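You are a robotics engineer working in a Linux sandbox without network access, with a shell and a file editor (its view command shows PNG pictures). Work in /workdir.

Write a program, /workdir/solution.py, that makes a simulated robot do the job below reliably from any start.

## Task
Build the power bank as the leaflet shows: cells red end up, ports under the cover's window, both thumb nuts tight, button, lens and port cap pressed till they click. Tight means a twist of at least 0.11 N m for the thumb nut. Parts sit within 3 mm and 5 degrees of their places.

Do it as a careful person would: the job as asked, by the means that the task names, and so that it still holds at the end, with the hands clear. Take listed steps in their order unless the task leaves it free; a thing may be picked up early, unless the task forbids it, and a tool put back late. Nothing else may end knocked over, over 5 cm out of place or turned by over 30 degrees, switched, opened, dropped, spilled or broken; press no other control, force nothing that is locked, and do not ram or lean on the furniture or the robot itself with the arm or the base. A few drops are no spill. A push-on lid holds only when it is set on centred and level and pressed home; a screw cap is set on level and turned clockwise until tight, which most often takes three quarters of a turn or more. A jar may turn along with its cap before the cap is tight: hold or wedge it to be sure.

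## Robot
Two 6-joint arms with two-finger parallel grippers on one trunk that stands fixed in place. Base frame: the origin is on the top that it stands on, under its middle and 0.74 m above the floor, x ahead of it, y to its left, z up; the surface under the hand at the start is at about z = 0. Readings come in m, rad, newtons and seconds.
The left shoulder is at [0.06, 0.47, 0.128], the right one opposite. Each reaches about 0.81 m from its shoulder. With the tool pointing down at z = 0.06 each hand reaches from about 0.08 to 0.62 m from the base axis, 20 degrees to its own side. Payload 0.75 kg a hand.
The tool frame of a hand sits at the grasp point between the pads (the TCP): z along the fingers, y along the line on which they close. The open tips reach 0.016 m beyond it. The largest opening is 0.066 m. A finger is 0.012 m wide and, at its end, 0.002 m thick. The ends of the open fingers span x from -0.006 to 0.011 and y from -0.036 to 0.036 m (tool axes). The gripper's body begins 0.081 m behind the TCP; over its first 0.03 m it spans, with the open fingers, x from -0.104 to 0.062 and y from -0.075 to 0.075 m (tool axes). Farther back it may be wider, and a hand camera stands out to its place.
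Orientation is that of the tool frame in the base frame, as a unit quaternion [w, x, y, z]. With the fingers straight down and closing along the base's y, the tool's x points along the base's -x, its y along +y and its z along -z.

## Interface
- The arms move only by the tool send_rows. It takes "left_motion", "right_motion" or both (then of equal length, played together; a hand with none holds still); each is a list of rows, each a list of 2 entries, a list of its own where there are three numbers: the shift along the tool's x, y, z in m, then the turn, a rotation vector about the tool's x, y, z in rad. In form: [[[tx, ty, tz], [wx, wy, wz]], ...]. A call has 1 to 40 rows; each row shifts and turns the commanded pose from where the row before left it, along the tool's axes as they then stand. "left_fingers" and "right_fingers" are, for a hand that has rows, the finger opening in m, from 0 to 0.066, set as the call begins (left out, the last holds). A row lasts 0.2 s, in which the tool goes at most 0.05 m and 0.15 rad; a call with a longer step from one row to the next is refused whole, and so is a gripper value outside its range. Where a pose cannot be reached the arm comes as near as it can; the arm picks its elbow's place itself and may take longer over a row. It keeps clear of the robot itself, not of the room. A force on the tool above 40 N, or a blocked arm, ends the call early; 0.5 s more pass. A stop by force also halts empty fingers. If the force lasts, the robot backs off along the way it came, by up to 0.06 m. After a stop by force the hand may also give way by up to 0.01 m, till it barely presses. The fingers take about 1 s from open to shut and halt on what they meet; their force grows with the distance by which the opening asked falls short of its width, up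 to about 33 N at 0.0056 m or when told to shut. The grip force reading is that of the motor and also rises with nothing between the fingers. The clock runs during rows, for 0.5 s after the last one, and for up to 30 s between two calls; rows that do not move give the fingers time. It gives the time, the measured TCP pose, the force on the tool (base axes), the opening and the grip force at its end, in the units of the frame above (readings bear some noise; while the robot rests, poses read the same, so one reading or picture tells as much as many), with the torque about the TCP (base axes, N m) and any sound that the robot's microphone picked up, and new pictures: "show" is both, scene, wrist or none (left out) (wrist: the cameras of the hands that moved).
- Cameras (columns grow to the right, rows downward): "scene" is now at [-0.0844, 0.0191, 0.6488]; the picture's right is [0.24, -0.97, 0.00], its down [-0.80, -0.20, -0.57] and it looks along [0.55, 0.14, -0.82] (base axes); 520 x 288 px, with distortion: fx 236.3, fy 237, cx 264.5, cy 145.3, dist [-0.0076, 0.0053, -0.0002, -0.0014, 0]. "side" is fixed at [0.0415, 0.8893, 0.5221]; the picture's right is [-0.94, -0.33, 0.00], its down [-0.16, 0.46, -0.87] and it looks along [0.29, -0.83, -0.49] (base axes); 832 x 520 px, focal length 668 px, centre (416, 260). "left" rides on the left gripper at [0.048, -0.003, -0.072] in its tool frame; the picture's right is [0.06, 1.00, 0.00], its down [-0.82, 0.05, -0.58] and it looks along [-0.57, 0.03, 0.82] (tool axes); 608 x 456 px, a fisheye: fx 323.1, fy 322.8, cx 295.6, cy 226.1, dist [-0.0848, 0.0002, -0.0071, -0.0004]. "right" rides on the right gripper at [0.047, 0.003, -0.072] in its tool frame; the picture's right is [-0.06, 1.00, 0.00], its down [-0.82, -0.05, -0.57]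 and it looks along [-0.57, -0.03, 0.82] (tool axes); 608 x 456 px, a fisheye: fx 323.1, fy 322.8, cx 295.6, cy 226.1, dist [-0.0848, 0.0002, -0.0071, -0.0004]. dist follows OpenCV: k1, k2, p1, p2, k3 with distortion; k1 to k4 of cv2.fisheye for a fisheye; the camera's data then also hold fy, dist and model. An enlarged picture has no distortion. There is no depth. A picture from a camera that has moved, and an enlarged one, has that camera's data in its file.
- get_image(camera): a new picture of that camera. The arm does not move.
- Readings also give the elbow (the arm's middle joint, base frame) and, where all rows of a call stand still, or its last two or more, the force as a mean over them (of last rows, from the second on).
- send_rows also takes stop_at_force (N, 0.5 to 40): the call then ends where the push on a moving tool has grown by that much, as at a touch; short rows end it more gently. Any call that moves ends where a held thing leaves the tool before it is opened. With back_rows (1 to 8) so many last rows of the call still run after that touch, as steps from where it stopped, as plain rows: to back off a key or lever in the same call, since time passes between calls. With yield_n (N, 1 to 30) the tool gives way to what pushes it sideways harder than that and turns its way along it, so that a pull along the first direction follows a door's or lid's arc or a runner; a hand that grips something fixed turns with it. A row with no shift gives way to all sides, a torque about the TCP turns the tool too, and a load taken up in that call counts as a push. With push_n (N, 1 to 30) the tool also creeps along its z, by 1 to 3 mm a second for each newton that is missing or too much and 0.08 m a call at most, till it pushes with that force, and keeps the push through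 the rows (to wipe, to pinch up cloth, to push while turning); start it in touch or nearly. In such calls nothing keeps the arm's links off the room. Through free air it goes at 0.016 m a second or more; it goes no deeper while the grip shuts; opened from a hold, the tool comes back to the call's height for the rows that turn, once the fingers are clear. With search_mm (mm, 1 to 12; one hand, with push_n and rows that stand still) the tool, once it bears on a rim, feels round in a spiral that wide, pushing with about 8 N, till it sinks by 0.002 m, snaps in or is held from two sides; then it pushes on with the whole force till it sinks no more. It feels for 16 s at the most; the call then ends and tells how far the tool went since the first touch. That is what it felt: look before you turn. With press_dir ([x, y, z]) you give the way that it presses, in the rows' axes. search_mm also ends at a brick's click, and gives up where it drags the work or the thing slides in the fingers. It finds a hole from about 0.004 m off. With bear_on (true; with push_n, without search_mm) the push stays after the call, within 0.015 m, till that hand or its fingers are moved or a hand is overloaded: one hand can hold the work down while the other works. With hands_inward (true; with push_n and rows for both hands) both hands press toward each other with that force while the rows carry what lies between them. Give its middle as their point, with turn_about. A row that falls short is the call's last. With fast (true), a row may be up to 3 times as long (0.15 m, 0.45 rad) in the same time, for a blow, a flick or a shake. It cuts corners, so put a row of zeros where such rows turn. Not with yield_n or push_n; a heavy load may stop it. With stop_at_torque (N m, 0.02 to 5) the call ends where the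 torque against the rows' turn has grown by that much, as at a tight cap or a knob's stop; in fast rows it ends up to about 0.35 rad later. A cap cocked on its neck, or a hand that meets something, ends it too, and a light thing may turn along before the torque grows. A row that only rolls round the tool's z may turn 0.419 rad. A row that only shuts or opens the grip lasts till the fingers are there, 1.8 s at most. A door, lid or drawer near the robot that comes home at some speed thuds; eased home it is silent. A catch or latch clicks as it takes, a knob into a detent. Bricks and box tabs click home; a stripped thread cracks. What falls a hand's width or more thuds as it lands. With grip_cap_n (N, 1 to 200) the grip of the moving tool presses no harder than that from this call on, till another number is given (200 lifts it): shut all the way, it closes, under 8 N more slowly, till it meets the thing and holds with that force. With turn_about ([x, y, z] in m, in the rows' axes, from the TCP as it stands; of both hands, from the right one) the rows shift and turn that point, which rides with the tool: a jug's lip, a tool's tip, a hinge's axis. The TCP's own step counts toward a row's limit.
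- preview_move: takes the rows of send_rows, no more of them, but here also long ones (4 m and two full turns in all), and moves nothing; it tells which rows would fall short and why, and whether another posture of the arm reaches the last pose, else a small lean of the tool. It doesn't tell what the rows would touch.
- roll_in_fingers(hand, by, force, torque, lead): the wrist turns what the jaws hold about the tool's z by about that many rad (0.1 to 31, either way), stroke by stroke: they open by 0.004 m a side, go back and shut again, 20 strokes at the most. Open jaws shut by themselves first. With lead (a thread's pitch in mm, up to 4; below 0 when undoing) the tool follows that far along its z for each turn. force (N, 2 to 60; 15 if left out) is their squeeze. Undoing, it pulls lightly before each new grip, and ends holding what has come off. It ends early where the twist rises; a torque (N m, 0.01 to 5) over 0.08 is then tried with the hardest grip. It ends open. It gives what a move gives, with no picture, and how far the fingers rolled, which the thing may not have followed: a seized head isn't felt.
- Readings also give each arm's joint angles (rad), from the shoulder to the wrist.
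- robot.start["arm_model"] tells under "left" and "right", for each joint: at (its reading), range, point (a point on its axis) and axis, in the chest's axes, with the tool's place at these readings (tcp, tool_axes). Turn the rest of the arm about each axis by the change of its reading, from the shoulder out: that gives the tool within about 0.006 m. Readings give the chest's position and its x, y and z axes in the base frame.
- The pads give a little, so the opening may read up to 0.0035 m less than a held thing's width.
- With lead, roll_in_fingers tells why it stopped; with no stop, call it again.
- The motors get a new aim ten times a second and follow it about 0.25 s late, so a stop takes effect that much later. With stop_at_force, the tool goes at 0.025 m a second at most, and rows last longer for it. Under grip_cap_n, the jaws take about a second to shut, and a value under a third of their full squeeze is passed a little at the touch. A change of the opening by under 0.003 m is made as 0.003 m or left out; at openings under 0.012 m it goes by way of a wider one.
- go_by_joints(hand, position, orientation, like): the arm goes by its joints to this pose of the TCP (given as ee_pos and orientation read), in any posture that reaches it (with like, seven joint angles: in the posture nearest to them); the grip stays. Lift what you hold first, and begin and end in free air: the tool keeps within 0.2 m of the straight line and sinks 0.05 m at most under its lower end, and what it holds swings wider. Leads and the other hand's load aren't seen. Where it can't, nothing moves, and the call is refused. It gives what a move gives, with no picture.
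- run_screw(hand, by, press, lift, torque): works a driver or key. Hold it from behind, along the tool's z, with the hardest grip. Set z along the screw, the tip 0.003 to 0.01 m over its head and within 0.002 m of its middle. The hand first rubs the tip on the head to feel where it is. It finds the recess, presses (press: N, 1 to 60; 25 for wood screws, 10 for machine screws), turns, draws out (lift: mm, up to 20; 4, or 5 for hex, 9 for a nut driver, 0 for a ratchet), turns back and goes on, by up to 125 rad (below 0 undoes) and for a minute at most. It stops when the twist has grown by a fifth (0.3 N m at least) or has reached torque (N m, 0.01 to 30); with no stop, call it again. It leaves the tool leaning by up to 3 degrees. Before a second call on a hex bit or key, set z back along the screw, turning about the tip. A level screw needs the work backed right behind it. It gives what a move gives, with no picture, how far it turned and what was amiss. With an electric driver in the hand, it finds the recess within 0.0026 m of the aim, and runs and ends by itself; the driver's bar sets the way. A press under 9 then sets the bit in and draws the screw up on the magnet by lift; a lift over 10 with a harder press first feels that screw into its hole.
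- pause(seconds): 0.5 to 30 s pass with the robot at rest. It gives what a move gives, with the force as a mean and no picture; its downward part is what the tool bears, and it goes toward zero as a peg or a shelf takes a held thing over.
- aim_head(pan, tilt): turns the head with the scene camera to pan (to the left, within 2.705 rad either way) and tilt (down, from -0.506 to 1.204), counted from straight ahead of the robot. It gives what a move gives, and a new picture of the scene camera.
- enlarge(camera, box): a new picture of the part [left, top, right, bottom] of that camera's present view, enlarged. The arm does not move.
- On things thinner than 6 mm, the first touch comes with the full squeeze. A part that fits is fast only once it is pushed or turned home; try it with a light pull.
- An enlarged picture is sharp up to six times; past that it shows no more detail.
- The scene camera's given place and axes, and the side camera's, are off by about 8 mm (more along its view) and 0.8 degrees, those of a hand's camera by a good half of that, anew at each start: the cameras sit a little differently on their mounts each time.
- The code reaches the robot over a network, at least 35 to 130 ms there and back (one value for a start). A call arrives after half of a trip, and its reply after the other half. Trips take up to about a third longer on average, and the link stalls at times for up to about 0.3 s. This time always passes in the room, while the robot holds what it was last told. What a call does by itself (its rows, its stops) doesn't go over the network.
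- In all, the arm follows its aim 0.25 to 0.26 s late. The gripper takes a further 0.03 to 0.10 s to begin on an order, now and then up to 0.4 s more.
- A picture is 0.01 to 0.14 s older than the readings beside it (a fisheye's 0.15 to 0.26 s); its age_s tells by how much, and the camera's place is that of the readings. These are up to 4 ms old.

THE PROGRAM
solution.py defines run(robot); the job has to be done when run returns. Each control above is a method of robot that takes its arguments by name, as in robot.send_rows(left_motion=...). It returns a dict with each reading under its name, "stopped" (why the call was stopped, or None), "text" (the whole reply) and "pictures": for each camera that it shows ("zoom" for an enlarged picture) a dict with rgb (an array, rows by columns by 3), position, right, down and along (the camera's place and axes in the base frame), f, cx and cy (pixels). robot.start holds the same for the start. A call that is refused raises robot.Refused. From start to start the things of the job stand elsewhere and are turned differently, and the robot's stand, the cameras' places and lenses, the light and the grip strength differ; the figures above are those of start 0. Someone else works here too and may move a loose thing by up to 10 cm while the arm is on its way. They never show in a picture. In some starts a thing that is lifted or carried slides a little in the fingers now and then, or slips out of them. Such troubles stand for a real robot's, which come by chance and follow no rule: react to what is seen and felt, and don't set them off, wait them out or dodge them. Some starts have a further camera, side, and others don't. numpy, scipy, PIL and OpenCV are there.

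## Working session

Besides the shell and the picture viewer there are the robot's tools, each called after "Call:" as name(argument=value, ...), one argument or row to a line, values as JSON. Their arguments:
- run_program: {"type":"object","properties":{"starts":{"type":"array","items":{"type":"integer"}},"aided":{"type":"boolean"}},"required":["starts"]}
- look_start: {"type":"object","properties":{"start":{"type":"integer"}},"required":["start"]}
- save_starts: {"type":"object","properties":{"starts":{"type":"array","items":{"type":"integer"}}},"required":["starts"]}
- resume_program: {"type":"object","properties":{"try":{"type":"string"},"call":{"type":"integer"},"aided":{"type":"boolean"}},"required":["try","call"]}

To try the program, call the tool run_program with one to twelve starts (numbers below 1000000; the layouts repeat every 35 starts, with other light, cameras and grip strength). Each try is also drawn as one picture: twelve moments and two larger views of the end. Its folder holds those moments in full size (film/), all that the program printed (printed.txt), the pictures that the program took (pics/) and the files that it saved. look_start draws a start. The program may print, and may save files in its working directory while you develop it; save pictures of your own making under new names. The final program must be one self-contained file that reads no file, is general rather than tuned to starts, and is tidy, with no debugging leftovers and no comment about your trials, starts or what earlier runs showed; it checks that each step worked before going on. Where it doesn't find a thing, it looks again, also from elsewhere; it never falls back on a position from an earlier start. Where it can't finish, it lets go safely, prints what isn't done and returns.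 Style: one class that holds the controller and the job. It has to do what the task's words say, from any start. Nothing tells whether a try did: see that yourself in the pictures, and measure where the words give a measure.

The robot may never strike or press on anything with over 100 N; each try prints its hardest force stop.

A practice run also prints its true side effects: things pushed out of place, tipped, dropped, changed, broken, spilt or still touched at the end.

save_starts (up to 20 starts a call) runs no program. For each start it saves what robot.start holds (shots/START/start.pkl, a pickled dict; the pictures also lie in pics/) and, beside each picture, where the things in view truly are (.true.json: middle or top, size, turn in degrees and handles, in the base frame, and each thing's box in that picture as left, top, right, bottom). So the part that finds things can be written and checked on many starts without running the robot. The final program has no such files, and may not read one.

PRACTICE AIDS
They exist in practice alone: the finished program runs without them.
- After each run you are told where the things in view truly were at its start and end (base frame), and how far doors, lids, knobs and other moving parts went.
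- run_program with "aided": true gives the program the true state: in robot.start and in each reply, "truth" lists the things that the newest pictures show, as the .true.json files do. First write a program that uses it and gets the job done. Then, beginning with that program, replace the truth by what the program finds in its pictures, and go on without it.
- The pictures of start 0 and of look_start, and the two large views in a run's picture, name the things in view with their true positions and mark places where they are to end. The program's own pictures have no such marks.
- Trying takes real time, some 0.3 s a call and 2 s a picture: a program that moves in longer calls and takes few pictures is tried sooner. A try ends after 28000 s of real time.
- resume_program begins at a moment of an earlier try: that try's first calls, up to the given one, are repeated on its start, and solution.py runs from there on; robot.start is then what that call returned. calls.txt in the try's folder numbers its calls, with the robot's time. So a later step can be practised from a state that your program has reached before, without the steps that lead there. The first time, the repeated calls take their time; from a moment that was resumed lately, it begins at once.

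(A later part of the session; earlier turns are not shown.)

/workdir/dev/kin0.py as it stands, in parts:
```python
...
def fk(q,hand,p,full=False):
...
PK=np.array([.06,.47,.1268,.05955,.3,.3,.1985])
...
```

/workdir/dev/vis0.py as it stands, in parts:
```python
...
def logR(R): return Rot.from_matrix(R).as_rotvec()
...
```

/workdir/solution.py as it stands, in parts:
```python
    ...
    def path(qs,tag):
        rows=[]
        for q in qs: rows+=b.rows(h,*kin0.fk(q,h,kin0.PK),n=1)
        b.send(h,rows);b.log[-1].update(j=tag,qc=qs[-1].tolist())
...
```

```bash
cd /workdir; cat dev/kin0.py; cat dev/kin1.py; cat dev/ba.py; cat dev/ba2.py; cat dev/mont.py
```

```text
import sys;sys.path.insert(0,'/workdir/dev')
from vis0 import *; import pickle
from scipy.optimize import least_squares
def Rx(a): return rv([a,0,0])
def Ry(a): return rv([0,a,0])
def Rz(a): return rv([0,0,a])
def fk(q,hand,p,full=False):
    # q: 6 joints ; p: params
    sg=1 if hand=='left' else -1
    o=np.array([p[0],sg*p[1],p[2]]);R=Rz(-sg*q[0]);ax=[np.array([0,0,-sg])];pts=[o.copy()]
    R=R@Ry(q[1]);ax.append(R[:,1]);pts.append(o.copy());o=o+R@[p[3],0,p[4]]
    R=R@Ry(q[2]);ax.append(R[:,1]);pts.append(o.copy());R=R@Ry(-np.pi/2)
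    ax.append(-sg*R[:,0]);o=o+R@[p[5],0,0];pts.append(o.copy());R=R@Rx(-sg*q[3])
    ax.append(R[:,1]);pts.append(o.copy());R=R@Ry(q[4]);ax.append(-sg*R[:,0]);pts.append(o.copy());R=R@Rx(-sg*q[5]);o=o+R@[p[6],0,0]
    R=R@np.array([[0,0,1],[0,1,0],[-1,0,0]])
    return (o,R,np.array(ax),np.array(pts)) if full else (o,R)
def q2R(q): return Rot.from_quat([q[1],q[2],q[3],q[0]]).as_matrix()
P0=np.array([.06,.47,.128,.06,.3,.3,.2])
if __name__=='__main__':
    logs=[l for r in('005_start0','005_start1') for l in json.load(open(f'runs/{r}/log.json')) if l['kind']=='move']
    def res(p):
        o=[]
        for l in logs:
            h=l['hand'];q=np.delete(l[h+'_joint angles'],2);t,R=fk(q,h,p)
            o.append(np.r_[t-l[h+'_ee_pos'],logR(R@q2R(l[h+'_orientation']).T)*.2])
        return np.array(o)
    s=least_squares(lambda p:res(p).ravel(),P0);print(s.x,res(s.x).std(0)*1000,res(s.x).mean(0)*1000,res(P0).std(0)*1000)
    for l in logs[:40]:
        h=l['hand'];print(h,np.round((np.array(l[h+'_ee_pos'])-l['cmd'][0])*1000,1),np.round(np.degrees(logR(q2R(l[h+'_orientation'])@np.array(l['cmd'][1]).T)),2),l[h+'_joint angles'],l[h+'_ft_force'])
PK=np.array([.06,.47,.1268,.05955,.3,.3,.1985])
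def jac(q,h):
    t,R,ax,pts=fk(q,h,PK,True);return t,R,np.array([np.r_[np.cross(a,t-p),a] for a,p in zip(ax,pts)]).T
def ik(p,R,q,h):
    q=np.array(q,float)
    for _ in range(20):
        t,Rc,J=jac(q,h);e=np.r_[p-t,logR(R@Rc.T)];q+=np.linalg.solve(J.T@J+1e-6*np.eye(6),J.T@e)
    return q
import sys;sys.path.insert(0,'/workdir/dev')
from kin0 import *
np.set_printoptions(linewidth=200,suppress=True,precision=2)
P=np.array([.06,.47,.1268,.05955,.3,.3,.1985])
groups,G=pickle.load(open('tmp/groups2k.pkl','rb'))
for run in('005_start0','005_start1'):
  for h in('left','right'):
    gs=[g for g in groups if g['run']==run and g['log']['hand']==h];A=[];b=[];info=[]
    for g in gs:
        l=g['log'];q=np.delete(l[h+'_joint angles'],2);t,R,ax,pts=fk(q,h,P,True);tc=g['t0']
        cols=[np.r_[np.cross(a,tc-p),a] for a,p in zip(ax,pts)]
        J=np.array([np.r_[np.cross(a,t-p),a] for a,p in zip(ax,pts)]).T
        tau=J.T@np.r_[l[h+'_ft_force'],l[h+'_ft_torque']]
        m=[(1.2,(pts[1]+pts[2])/2),(1.0,(pts[2]+pts[4])/2),(1.0,(pts[4]+t)/2)]
        gt=[sum(mm*9.81*np.cross(c-pts[j],[0,0,-1])@ax[j] for mm,c in m[k:]) for j,k in((1,0),(2,1),(4,2))]
        base=[np.r_[e,0,0,0] for e in np.eye(3)]+[np.r_[np.cross(e,tc-pts[0]),e] for e in np.eye(3)]
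        mount=[np.r_[e,0,0,0] for e in R.T]+[np.r_[0,0,0,e] for e in R.T]
        comp=[cols[j]*x for j,x in zip((1,2,4),gt)];fr=[cols[j]*tau[j] for j in range(3)]
        A.append(np.array(cols+base+mount+comp+fr).T);b.append(np.r_[g['t']-g['t0'],logR(g['R']@g['R0'].T)]);info.append(np.r_[q,tau,gt])
    A=np.array(A);b=np.array(b);W=np.r_[[1/.0003]*3,[1/.001]*3]
    print('=====',run,h,len(gs))
    for name,sd in(('joints+mount',[.05]*6+[1e-9]*6+[.003]*3+[.01]*3+[1e-9]*6),('base+mount',[1e-9]*6+[.03]*3+[.05]*3+[.003]*3+[.01]*3+[1e-9]*6),('j+b+m',[.05]*6+[.03]*3+[.05]*3+[.003]*3+[.01]*3+[1e-9]*6),('j+m+comp',[.05]*6+[1e-9]*6+[.003]*3+[.01]*3+[.01]*3+[1e-9]*3),('j+b+m+comp',[.05]*6+[.03]*3+[.05]*3+[.003]*3+[.01]*3+[.01]*3+[1e-9]*3),('all',[.05]*6+[.03]*3+[.05]*3+[.003]*3+[.01]*3+[.01]*6)):
        M=(A*W[None,:,None]).reshape(-1,A.shape[2]);y=(b*W).ravel();x=np.linalg.solve(M.T@M+np.diag(np.array(sd)**-2.),M.T@y);r=b-A@x
        print(name,'rms mm',r[:,:3].std(0)*1000,'deg',np.degrees(r[:,3:].std(0)));print('    j',np.degrees(x[:6]),'base',x[6:9]*1000,np.degrees(x[9:12]),'mnt',x[12:15]*1000,np.degrees(x[15:18]),'c',np.degrees(x[18:]))
    if h=='left':
        for rr,i in zip(r,info): print(rr[:3]*1000,np.degrees(rr[3:]),i)
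import sys;sys.path.insert(0,'/workdir/dev')
from vis0 import *; from mont import mont; import glob,pickle,os
RB=np.array([.7,0,-.7]);RG=np.array([.7,-.7,0]);L=np.ones(3)/3;BG=np.array([0,-.9,.9])
G=dict(bx=.308,by=.17,bz=.014,px=.0215,py=.0215,dr=.0055,rh=.052,rr=.002,plx=.251,ply=.01,pla=.044,plb=.114,plz=.024,ph=.052,phr=.0025,cr=.0072,cz=.073,cw=.003,cwz=.073,
 mx0=.208,mx1=.475,my0=-.138,my1=.48,mz=.008,sx=.01075,sw=.008,sl=.08,cy0=.29,cx0=.248,cx1=.3,bdx=.331,bdz=.022,bhr=.0025,cellr=.009)
def line(a,b,N,w,step=0.004):
    a,b=np.array(a,float),np.array(b,float);n=max(2,int(np.linalg.norm(b-a)/step));s=(np.arange(n)+.5)/n
    return np.c_[a+s[:,None]*(b-a),np.tile(np.r_[(b-a)/np.linalg.norm(b-a),N,w],(n,1))]
def sil(c,r,z0,z1,w,eye,n=20):
    d=eye[:2]-np.array(c);D=np.linalg.norm(d);d/=D;o=[];ca=min(r/D,.99);sa=np.sqrt(1-ca*ca)
    for sg in(1,-1):
        e=np.r_[d*ca+sg*sa*np.array([-d[1],d[0]]),0];z=np.linspace(z0,z1,n)
        o.append(np.c_[np.tile(np.array(c)+r*e[:2],(n,1)),z,np.tile(np.r_[0,0,1,-e,w],(n,1))])
    return np.vstack(o)
def model(g,eye,eye0,cells):
    E=[]
    R=rect([0,0,0],0.044,0.114,RB);R[:,0]*=g['pla']/.044;R[:,1]*=g['plb']/.114;R[:,:3]+=[g['plx'],g['ply'],g['plz']]
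    R0=rect([.251,.01,0],0.044,0.114,RB);face=((eye0-R0[:,:3])*R0[:,6:9]).sum(1)<0;R[face,2]-=0.004;E.append(R)
    for s in(1,-1):
        R=rect([0,0,0],0.008,0.08,-RB);R[:,0]*=g['sw']/.008;R[:,1]*=g['sl']/.08;R[:,:3]+=[g['plx']+s*g['sx'],g['ply'],g['plz']];E.append(R)
        E.append(circ([g['plx'],g['ply']+s*g['ph'],g['plz']],g['phr'],-np.array([1,0,0]),8))
        E.append(circ([g['bdx'],g['ply']+s*g['ph'],g['bdz']],g['bhr'],-np.array([0,0,1]),8))
        E.append(sil([g['bx'],g['by']+s*g['rh']],g['rr'],0.04,0.12,RB,eye))
    for i,j in cells:
        c=[g['cx%d'%i],g['cy0']+.05*j];E.append(circ(c+[g['cz']],g['cr'],RG));E.append(circ(c+[g['cwz']],g['cw'],np.array([-.3,.6,.6]),8))
    for i in range(4):
        for j in(-1,1): E.append(circ([g['bx']+j*g['px']/2,g['by']+(i-1.5)*g['py'],g['bz']],g['dr'],L,angs=[0,25,50,130,155,180,205,230,310,335]))
    for k,ax,sg in(('mx0',0,1),('mx1',0,-1),('my0',1,1),('my1',1,-1)):
        z=g['mz'] if (eye0[ax]-G0[k])*sg>0 else g['mz']-.008
        if ax==0: l=line([0,-.12,0],[0,.46,0],[sg,0,0],np.array([-.4,-.5,.9]),.008)
        else: l=line([.22,0,0],[.46,0,0],[0,sg,0],BG,.008)
        l[:,ax]=g[k];l[:,2]=z;E.append(l)
    return np.vstack(E)
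G0=dict(G)
def fingermask(v):
    hsv=cv2.cvtColor(cv2.GaussianBlur(v.bgr,(0,0),1.5),cv2.COLOR_BGR2HSV);return None
if __name__=='__main__':
  groups=[]
  for run in('005_start0','005_start1'):
    cells=[(0,0),(0,1),(0,2),(1,0),(1,1),(1,2),(1,3)]
    log=[l for l in json.load(open(f'runs/{run}/log.json')) if l['kind']=='pic']
    fs=sorted(glob.glob(f'runs/{run}/pics/*.png'))[4:]
    for i in range(0,50,2):
        a,b=View(fs[i]),View(fs[i+1]);E=model(G,a.t,a.t,cells)
        sc=multi(a,E);b.R,b.t=a.R,a.t;r=fit([a,b],model(G,a.t,a.t,cells),rads=(6,4,3,2))
        print(run,fs[i][-13:],int(sc),r[0],round(r[1],2),np.round((a.t-a.t0)*1000,1),np.round(np.degrees(logR(a.R@a.R0.T)),2),np.round(r[2][:3]*1000,2),flush=True)
        groups.append(dict(files=fs[i:i+2],R=a.R,t=a.t,log=log[i],cells=cells,run=run,sd=r[2]))
  pickle.dump(groups,open('tmp/groups.pkl','wb'))
import sys;sys.path.insert(0,'/workdir/dev')
from ba import *
groups=[g for g in pickle.load(open('tmp/groups.pkl','rb')) if g['sd'][:3].max()<0.0004]
for g in groups:
    g['v']=[View(f) for f in g['files']]
    for v in g['v']: v.R,v.t=g['R'],g['t']; v.img=None; v.img=v.sm
fixed=['plx','ply','plz','cx0']
keys=[k for k in G if k not in fixed]
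cams=sorted({(g['run'],g['log']['hand']) for g in groups})
K={c:np.zeros(6) for c in cams}  # df/f wide, dcx, dcy wide ; same for zoom
for g in groups:
    for v in g['v']: v.f0,v.c0=v.f.copy(),v.c.copy()
def setk(g,k):
    a,b=g['v'];a.f=a.f0*(1+k[0]);a.c=a.c0+k[1:3]*100;b.f=b.f0*(1+k[3]);b.c=b.c0+k[4:6]*100
useK=len(sys.argv)>1
for it,rad in enumerate((4,3,2,2,1.5,1.5)):
    n=len(keys)+6*len(cams);H=np.zeros((n,n));b=np.zeros(n);store=[];allr=[]
    for g in groups:
        ck=(g['run'],g['log']['hand']);setk(g,K[ck])
        v0=g['v'][0];E=model(G,v0.t,v0.t0,g['cells']);obs=[search(v,E,rad*min(1.5,v.f[0]/323),thr=12) for v in g['v']]
        def res(E,x): return np.concatenate([((v.proj(E[ok,:3],rv(x[3:])@v.R,v.t+x[:3])-q[ok])*nn[ok]).sum(1) for v,(q,nn,ok) in zip(g['v'],obs)])
        z=np.zeros(6);r=res(E,z);allr.append(r)
        Jc=np.stack([(res(E,z+1e-6*e)-r)/1e-6 for e in np.eye(6)],1);Jg=np.zeros((len(r),n))
        for i,k in enumerate(keys): Jg[:,i]=(res(model({**G,k:G[k]+1e-6},v0.t,v0.t0,g['cells']),z)-r)/1e-6
        for i in range(6):
            setk(g,K[ck]+1e-6*np.eye(6)[i]);Jg[:,len(keys)+6*cams.index(ck)+i]=(res(E,z)-r)/1e-6
        setk(g,K[ck])
        w=1/(1+(r/(rad/5))**2);A=Jc.T@(Jc*w[:,None]);B=Jc.T@(Jg*w[:,None]);c=Jc.T@(w*r);Ai=np.linalg.inv(A)
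        H+=Jg.T@(Jg*w[:,None])-B.T@Ai@B;b+=Jg.T@(w*r)-B.T@Ai@c;store.append((Ai,B,c))
    H+=np.diag([1e4]*len(keys)+[1e2 if useK else 1e14]*6*len(cams));i=keys.index('plb');H[i,i]+=0
    i=keys.index('cy0');H[i,i]+=1e12
    x=-np.linalg.solve(H,b)
    for i,k in enumerate(keys): G[k]+=x[i]
    for i,c in enumerate(cams): K[c]+=x[len(keys)+6*i:][:6]
    for g,(Ai,B,c) in zip(groups,store):
        y=-Ai@(c+B@x)
        for v in g['v']: v.R,v.t=rv(y[3:])@v.R,v.t+y[:3]
    print(it,np.median(abs(np.concatenate(allr))))
sd=np.sqrt(np.diag(np.linalg.inv(H)))*.3
print(' '.join(f'{k}={G[k]*1000:.2f}({s*1000:.2f})' for k,s in zip(keys,sd)))
for c in cams: print(c,np.round(K[c]*100,2))
for g in groups:
    g['R'],g['t'],g['R0'],g['t0']=g['v'][0].R,g['v'][0].t,g['v'][0].R0,g['v'][0].t0;del g['v']
pickle.dump((groups,G),open('tmp/groups2%s.pkl'%('k' if useK else ''),'wb'))
import sys,cv2,glob,numpy as np,os
def mont(files,out,cols=3,w=608,flip=False):
    ims=[]
    for f in files:
        im=cv2.imread(f) if isinstance(f,str) else f
        im=cv2.resize(im,(w,int(im.shape[0]*w/im.shape[1])),interpolation=cv2.INTER_AREA)
        if flip: im=im[::-1,::-1].copy()
        if isinstance(f,str): cv2.putText(im,os.path.basename(f)[:-4],(3,14),0,0.5,(0,255,255),1)
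        ims.append(im)
    h=max(i.shape[0] for i in ims)
    ims=[np.pad(i,((0,h-i.shape[0]),(0,0),(0,0))) for i in ims]
    while len(ims)%cols: ims.append(np.zeros_like(ims[0]))
    cv2.imwrite(out,np.vstack([np.hstack(ims[i:i+cols]) for i in range(0,len(ims),cols)]))
if __name__=='__main__':
    mont(sys.argv[3:],'/workdir/tmp/a.jpg',int(sys.argv[1]),int(sys.argv[2]))
```

View /workdir/start0/pics/000_side.png

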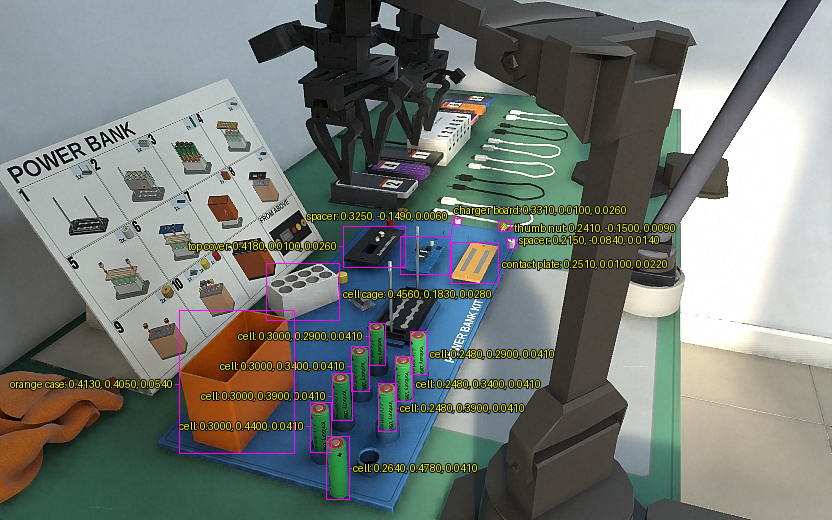

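View /workdir/start0/pics/000_scene.png

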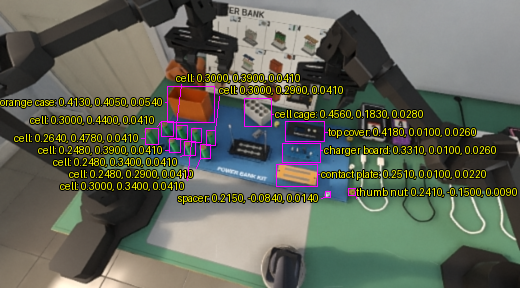

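```bash
cd /workdir; ls runs/003_start0/pics runs/004_start0/pics | head -120; ls runs/006_start0/pics | head -50; cat shots/0/pics/000_scene.true.json | head -60
```

```text
runs/003_start0/pics:
000_left.json
000_left.png
000_right.json
000_right.png
000_scene.json
000_scene.png
000_side.json
000_side.png
001_zoom.json
001_zoom.png
002_zoom.json
002_zoom.png
003_zoom.json
003_zoom.png
004_zoom.json
004_zoom.png
005_zoom.json
005_zoom.png
006_zoom.json
006_zoom.png
007_zoom.json
007_zoom.png
008_zoom.json
008_zoom.png
009_zoom.json
009_zoom.png
010_zoom.json
010_zoom.png
011_zoom.json
011_zoom.png
012_zoom.json
012_zoom.png
013_zoom.json
013_zoom.png
014_zoom.json
014_zoom.png
015_zoom.json
015_zoom.png
016_zoom.json
016_zoom.png
017_zoom.json
017_zoom.png
018_zoom.json
018_zoom.png

runs/004_start0/pics:
000_left.json
000_left.png
000_right.json
000_right.png
000_scene.json
000_scene.png
000_side.json
000_side.png
064_left.json
064_left.png
065_left.json
065_left.png
066_left.json
066_left.png
067_zoom.json
067_zoom.png
068_zoom.json
068_zoom.png
069_zoom.json
069_zoom.png
072_scene.json
072_scene.png
000_left.json
000_left.png
000_right.json
000_right.png
000_scene.json
000_scene.png
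000_side.json
000_side.png
003_zoom.json
003_zoom.png
004_zoom.json
004_zoom.png
005_left.json
005_left.png
008_zoom.json
008_zoom.png
009_zoom.json
009_zoom.png
010_left.json
010_left.png
012_zoom.json
012_zoom.png
013_zoom.json
013_zoom.png
014_left.json
014_left.png
{"time_s": 0.0, "things": [{"name": "cell cage", "centre": [0.456, 0.183, 0.028], "size": [0.088, 0.046, 0.04], "yaw": -122.0, "tilt": 0, "foot_top_z": [0.008, 0.048], "box": [244, 98, 271, 126]}, {"name": "cell", "centre": [0.264, 0.478, 0.041], "size": [0.018, 0.018, 0.065], "yaw": 172.0, "tilt": 0, "foot_top_z": [0.008, 0.073], "box": [145, 128, 158, 144]}, {"name": "cell", "centre": [0.248, 0.39, 0.041], "size": [0.018, 0.018, 0.065], "yaw": -90.0, "tilt": 0, "foot_top_z": [0.008, 0.073], "box": [169, 138, 180, 152]}, {"name": "cell", "centre": [0.248, 0.34, 0.041], "size": [0.018, 0.018, 0.065], "yaw": -90.0, "tilt": 0, "foot_top_z": [0.008, 0.073], "box": [184, 141, 195, 155]}, {"name": "cell", "centre": [0.248, 0.29, 0.041], "size": [0.018, 0.018, 0.065], "yaw": -90.0, "tilt": 0, "foot_top_z": [0.008, 0.073], "box": [200, 144, 210, 158]}, {"name": "cell", "centre": [0.3, 0.44, 0.041], "size": [0.018, 0.018, 0.065], "yaw": -90.0, "tilt": 0, "foot_top_z": [0.008, 0.073], "box": [161, 121, 173, 136]}, {"name": "cell", "centre": [0.3, 0.39, 0.041], "size": [0.018, 0.018, 0.065], "yaw": -90.0, "tilt": 0, "foot_top_z": [0.008, 0.073], "box": [176, 125, 187, 139]}, {"name": "cell", "centre": [0.3, 0.34, 0.041], "size": [0.018, 0.018, 0.065], "yaw": -90.0, "tilt": 0, "foot_top_z": [0.008, 0.073], "box": [191, 128, 201, 142]}, {"name": "cell", "centre": [0.3, 0.29, 0.041], "size": [0.018, 0.018, 0.065], "yaw": -90.0, "tilt": 0, "foot_top_z": [0.008, 0.073], "box": [206, 130, 215, 145]}, {"name": "contact plate",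 "centre": [0.251, 0.01, 0.022], "size": [0.114, 0.044, 0.004], "yaw": -90.0, "tilt": 0, "foot_top_z": [0.02, 0.024], "box": [276, 164, 317, 186]}, {"name": "spacer", "centre": [0.325, -0.149, 0.006], "size": [0.012, 0.012, 0.012], "yaw": -97.0, "tilt": 0, "foot_top_z": [0.0, 0.012]}, {"name": "spacer", "centre": [0.215, -0.084, 0.014], "size": [0.012, 0.012, 0.012], "yaw": 175.0, "tilt": 0, "foot_top_z": [0.008, 0.02], "box": [325, 191, 330, 197]}, {"name": "charger board", "centre": [0.331, 0.01, 0.026], "size": [0.114, 0.044, 0.012], "yaw": -90.0, "tilt": 0, "foot_top_z": [0.02, 0.032], "box": [282, 143, 320, 162]}, {"name": "orange case", "centre": [0.413, 0.405, 0.054], "size": [0.122, 0.058, 0.092], "yaw": -90.0, "tilt": 0, "foot_top_z": [0.008, 0.1], "box": [167, 86, 214, 122]}, {"name": "top cover", "centre": [0.418, 0.01, 0.026], "size": [0.122, 0.058, 0.011], "yaw": -90.0, "tilt": 0, "foot_top_z": [0.02, 0.031], "box": [285, 121, 324, 141]}, {"name": "thumb nut", "centre": [0.241, -0.15, 0.009], "size": [0.018, 0.018, 0.013], "yaw": -64.0, "tilt": 42, "foot_top_z": [-0.004, 0.021], "box": [348, 188, 355, 195]}]}
```

```bash
cd /workdir; python3 dev/mont.py 3 620 runs/003_start0/pics/00[1-9]_zoom.png; cp tmp/a.jpg tmp/b.jpg; python3 dev/mont.py 3 620 runs/003_start0/pics/01[0-8]_zoom.png
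```

```text
(no output)
```

View /workdir/tmp/b.jpg

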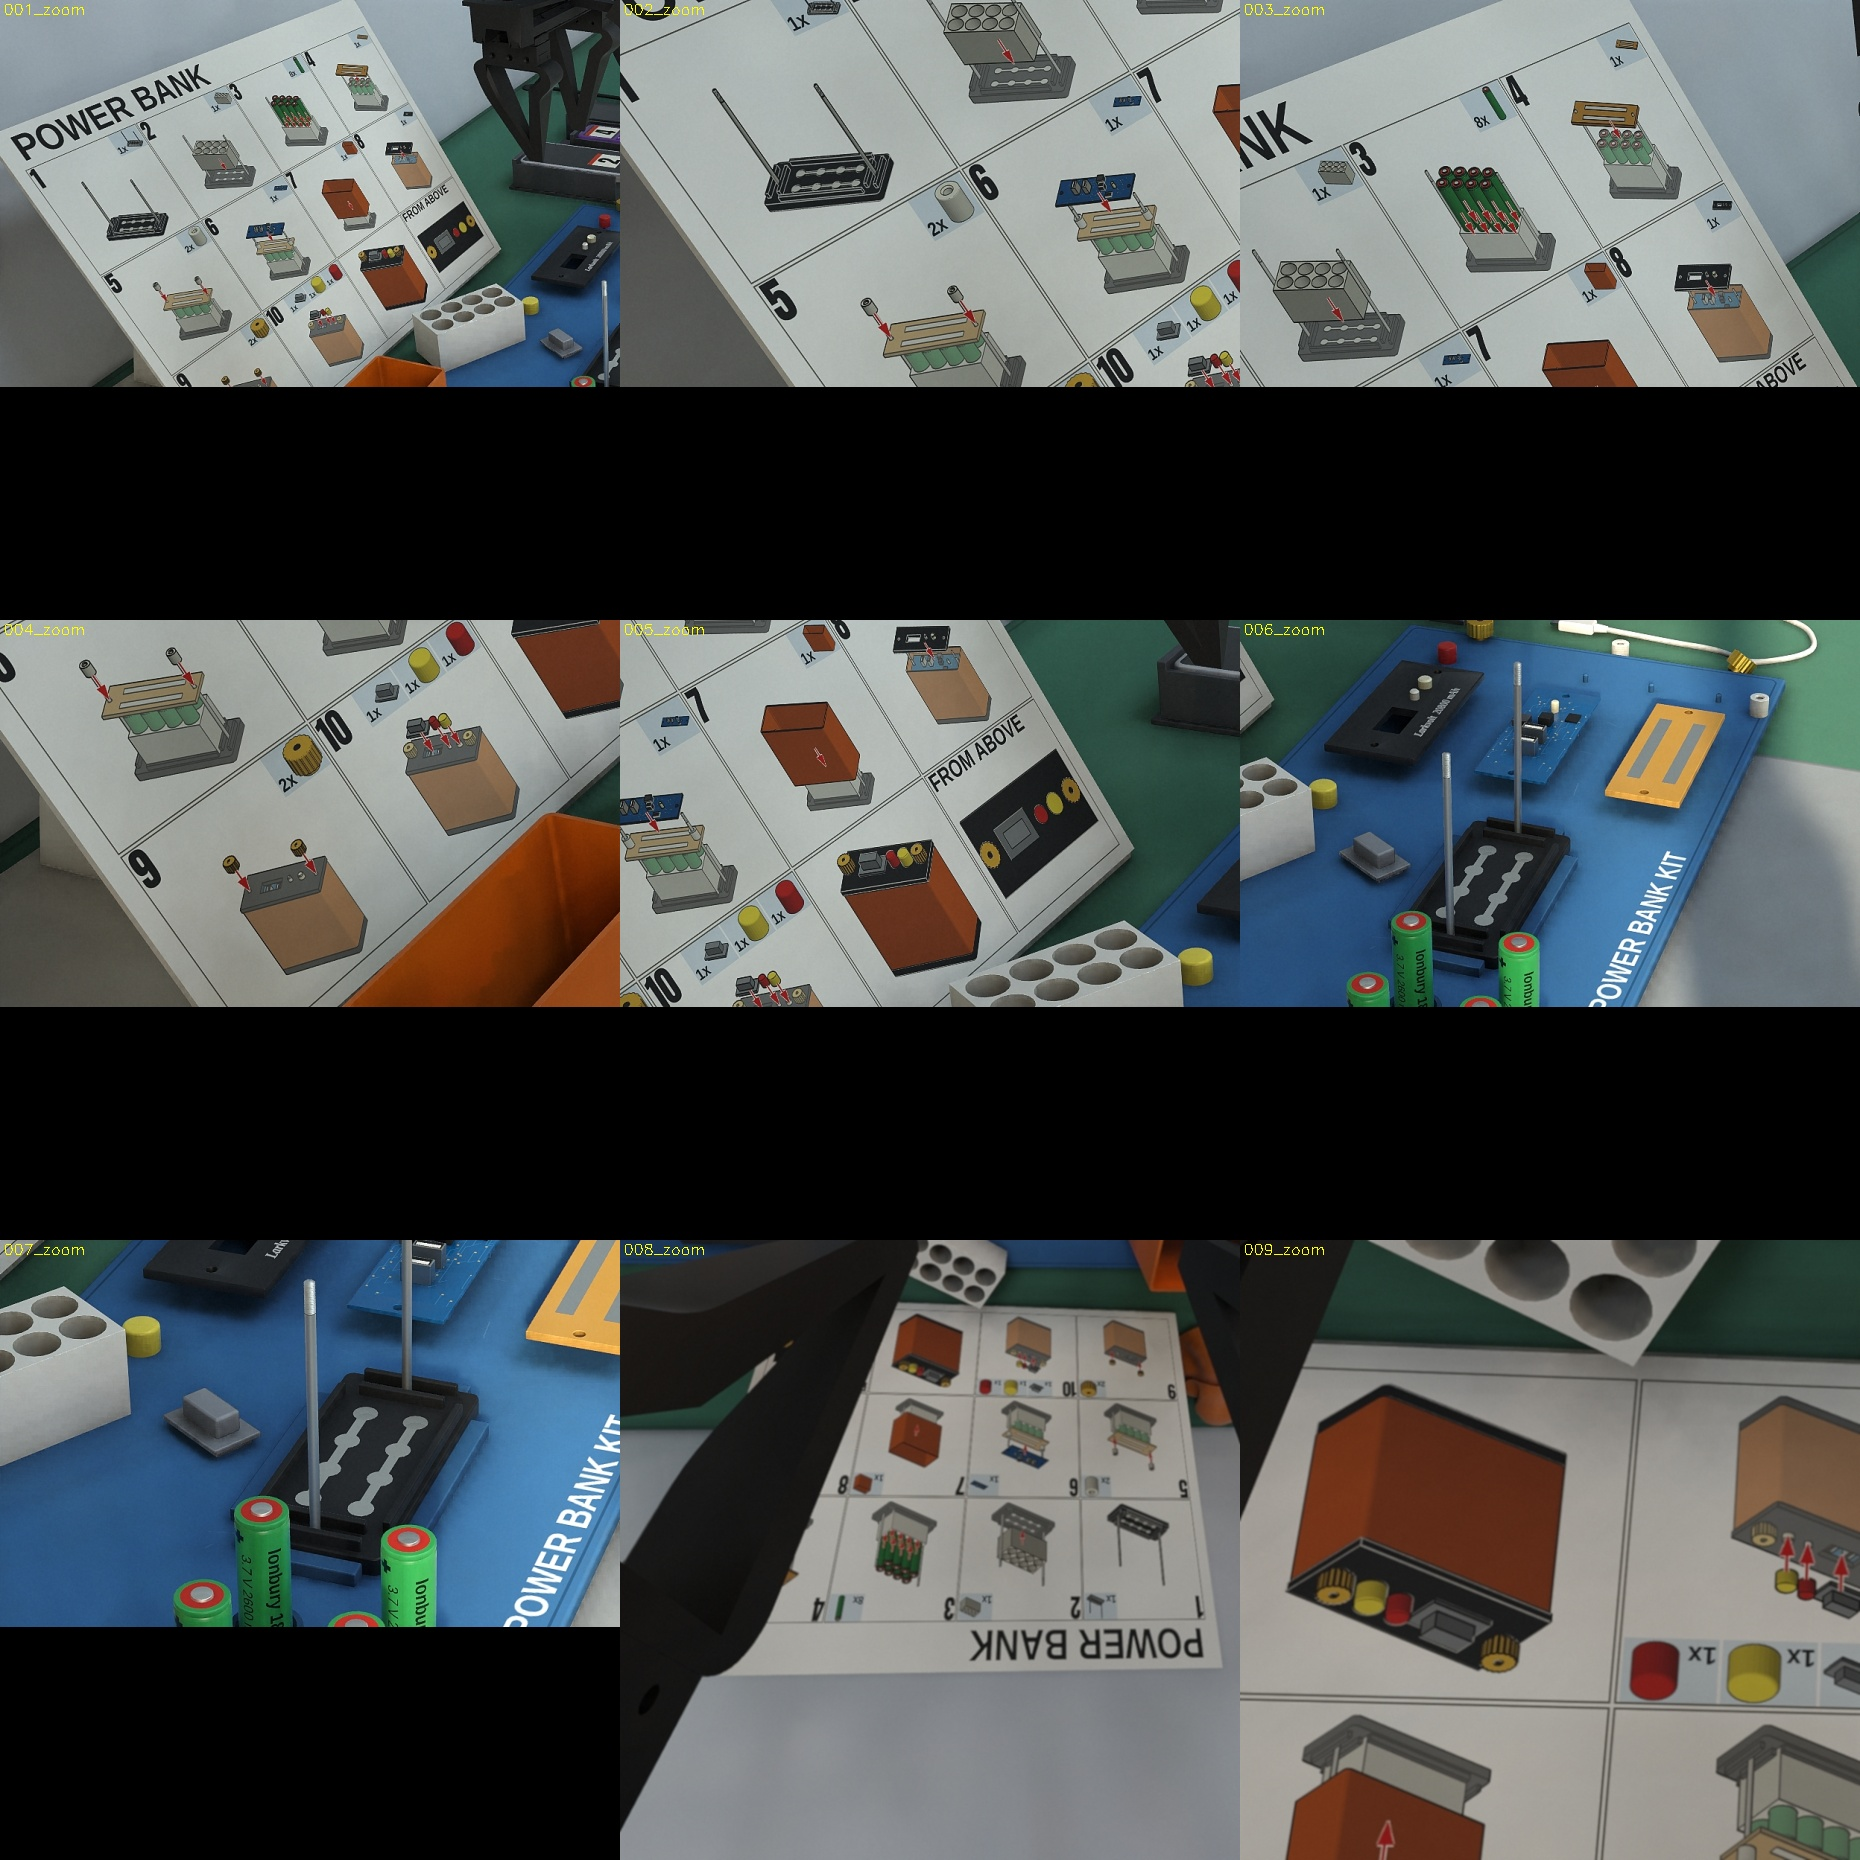

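```bash
cd /workdir
ls runs/005_start0/pics/*.png | wc -l; python3 dev/mont.py 4 480 $(ls runs/005_start0/pics/*_left.png | sed -n 2,13p)
```

```text
66
```

View /workdir/tmp/a.jpg

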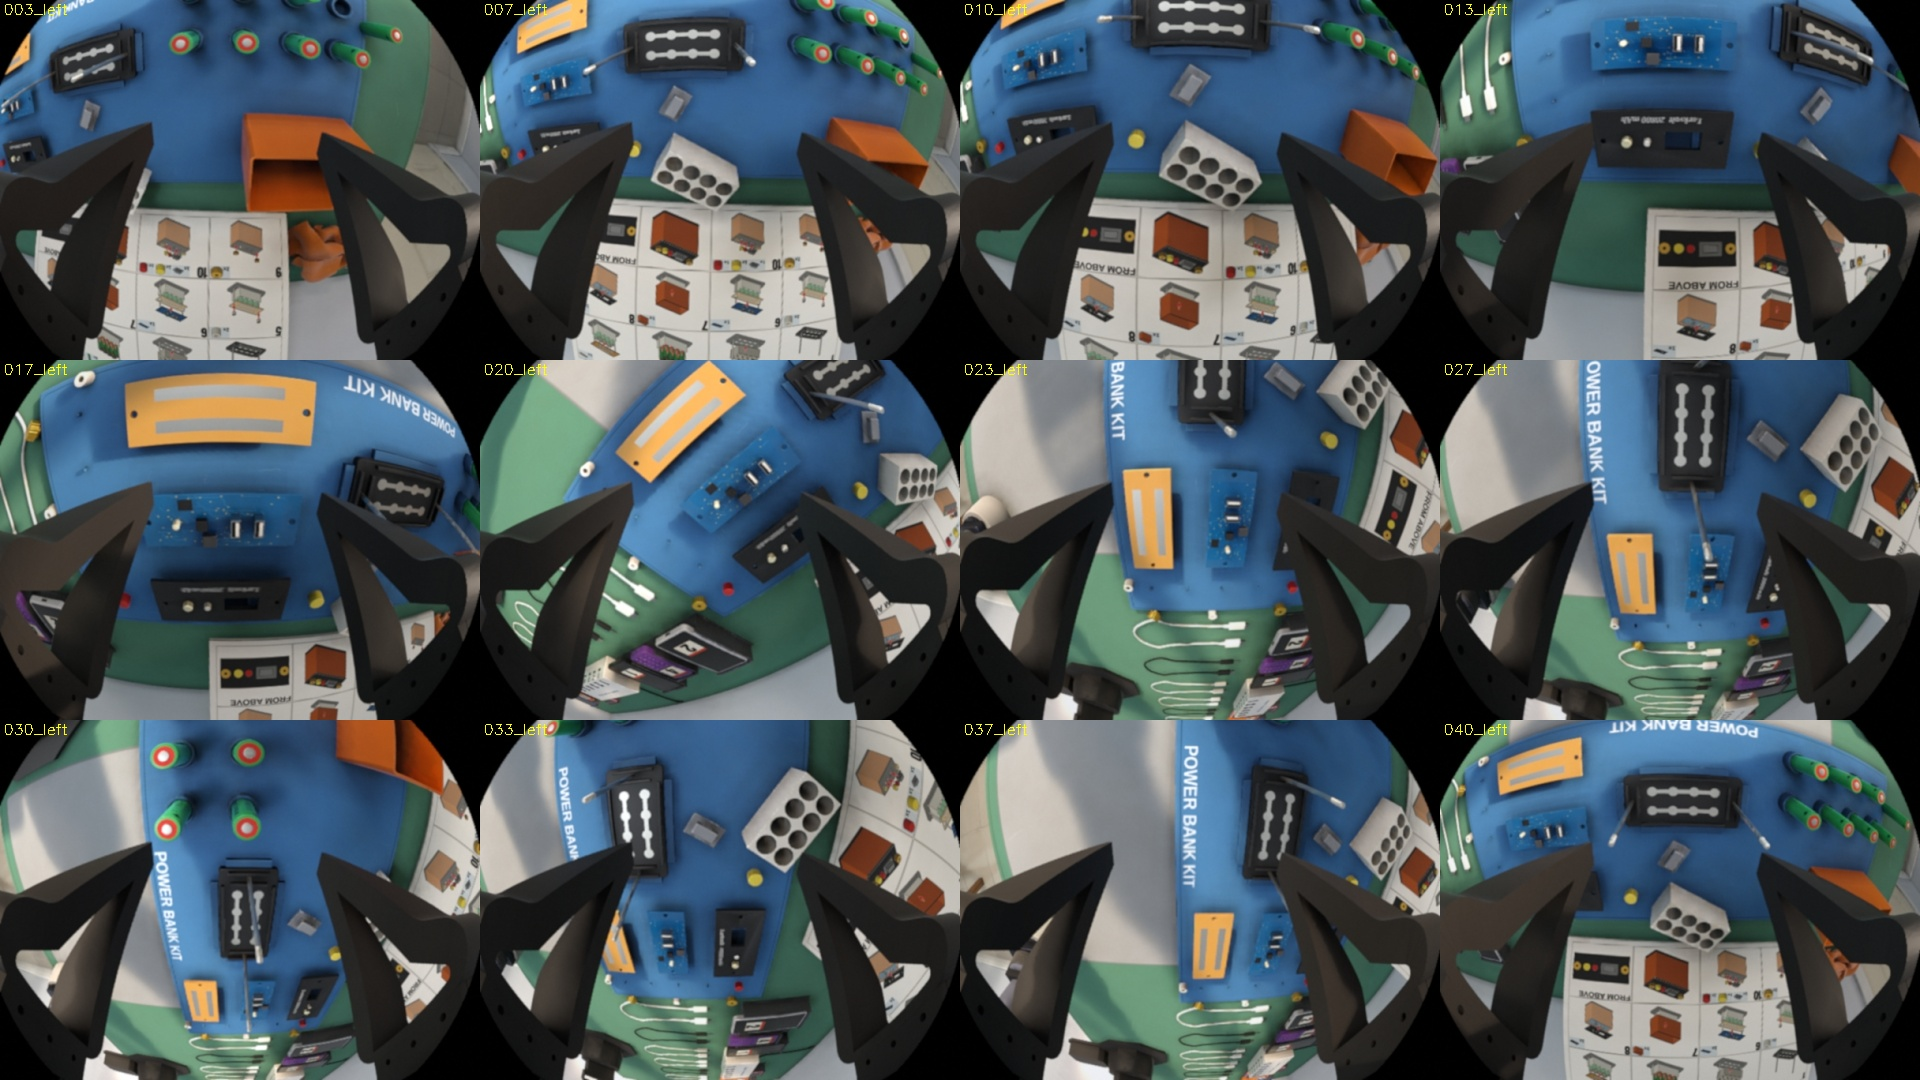

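```bash
cd /workdir; python3 - <<'EOF'
import pickle,sys,numpy as np
sys.path.insert(0,'dev')
from kin0 import *
s=pickle.load(open('shots/0/start.pkl','rb'))
print([k for k in s]); print(s['arm_model']['left'])
print([ (j['range']) for j in s['arm_model']['right']['joints']] if 'joints' in s['arm_model']['right'] else s['arm_model']['right'])
o=[]
for i in range(35):
    s=pickle.load(open(f'shots/{i}/start.pkl','rb'))
    for h in('left','right'):
        t,R=fk(np.delete(s[h+'_joint angles'],2),h,PK);p=s['pictures'][h]
        Rc=np.array([p['right'],p['down'],p['along']]).T
        o.append(np.r_[(t-s[h+'_ee_pos'])*1000,R.T@(np.array(p['position'])-s[h+'_ee_pos'])*1000,np.degrees(logR(R.T@Rc)),t])
o=np.array(o);np.set_printoptions(precision=3,suppress=True,linewidth=200)
for k in(0,1): print(o[k::2].mean(0),'\n',o[k::2].std(0))
EOF
python3 dev/mont.py 3 640 runs/006_start0/pics/0*_zoom.png
```

```text
['stopped', 'text', 'clock', 'left_ee_pos', 'left_orientation', 'left_ft_force', 'left_ft_torque', 'left_grip_width', 'left_grasp_force', 'left_joint angles', 'left_elbow', 'right_ee_pos', 'right_orientation', 'right_ft_force', 'right_ft_torque', 'right_grip_width', 'right_grasp_force', 'right_joint angles', 'right_elbow', 'chest position', 'chest axes', 'head pan, tilt', 'pictures', 'arm_model']
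{'at': [0.662, -0.05829, 0.0, 1.50988, -0.00122, 1.70013, 0.66113], 'range': [[-3.05433, 3.05433], [-1.81514, 1.22173], [0.0, 0.0], [0.03491, 3.10669], [-3.05433, 3.05433], [-1.8326, 2.19911], [-3.05433, 3.05433]], 'point': [[0.06, 0.47, -0.048], [0.06, 0.47, 0.0], [0.06, 0.47, 0.0], [0.0931, 0.4442, 0.303], [0.2497, 0.3221, 0.3268], [0.328, 0.2611, 0.3387], [0.3273, 0.2619, 0.2339]], 'axis': [[0.0, 0.0, -1.0], [0.6147, 0.7887, 0.0], [0.0, 0.0, 0.0], [0.6147, 0.7887, 0.0], [-0.7831, 0.6104, -0.1189], [0.6146, 0.7888, 0.0013], [0.0072, -0.0072, 0.9999]], 'slides': [False, False, False, False, False, False, False], 'tcp': [0.3267, 0.2625, 0.1389], 'tool_axes': [[-1.0, 0.0, 0.0064], [0.0001, 1.0, 0.0072], [-0.0064, 0.0072, -1.0]]}
{'at': [0.98227, 0.84666, 0.0, 0.25377, 0.00035, 2.05617, 0.98], 'range': [[-3.05433, 3.05433], [-1.81514, 1.22173], [0.0, 0.0], [0.03491, 3.10669], [-3.05433, 3.05433], [-1.8326, 2.19911], [-3.05433, 3.05433]], 'point': [[0.06, -0.47, -0.048], [0.06, -0.47, 0.0], [0.06, -0.47, 0.0], [0.2067, -0.2503, 0.1542], [0.3056, -0.102, 0.2448], [0.3551, -0.0278, 0.2901], [0.3542, -0.0291, 0.1854]], 'axis': [[0.0, 0.0, 1.0], [-0.8317, 0.5552, 0.0], [0.0, 0.0, 0.0], [-0.8317, 0.5552, 0.0], [0.4949, 0.7414, 0.4532], [-0.8318, 0.555, 0.0003], [-0.0085, -0.0123, -0.9999]], 'slides': [False, False, False, False, False, False, False], 'tcp': [0.3535, -0.0303, 0.0904], 'tool_axes': [[-1.0, -0.0016, 0.0078], [-0.0016, 0.9999, -0.0123], [-0.0077, -0.0123, -0.9999]]}
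[ -0.054  -0.064  -0.063  47.842  -2.931 -71.314 -28.144 -26.494  83.574   0.321   0.347   0.302] 
 [0.186 0.239 0.242 0.59  0.662 0.28  0.077 0.087 0.066 0.028 0.062 0.032]
[ -0.075  -0.029  -0.026  47.611   3.118 -71.268 -26.922 -28.597  90.235   0.359  -0.289   0.212] 
 [0.291 0.245 0.365 0.889 0.634 0.44  0.092 0.073 0.075 0.048 0.222 0.01 ]
```

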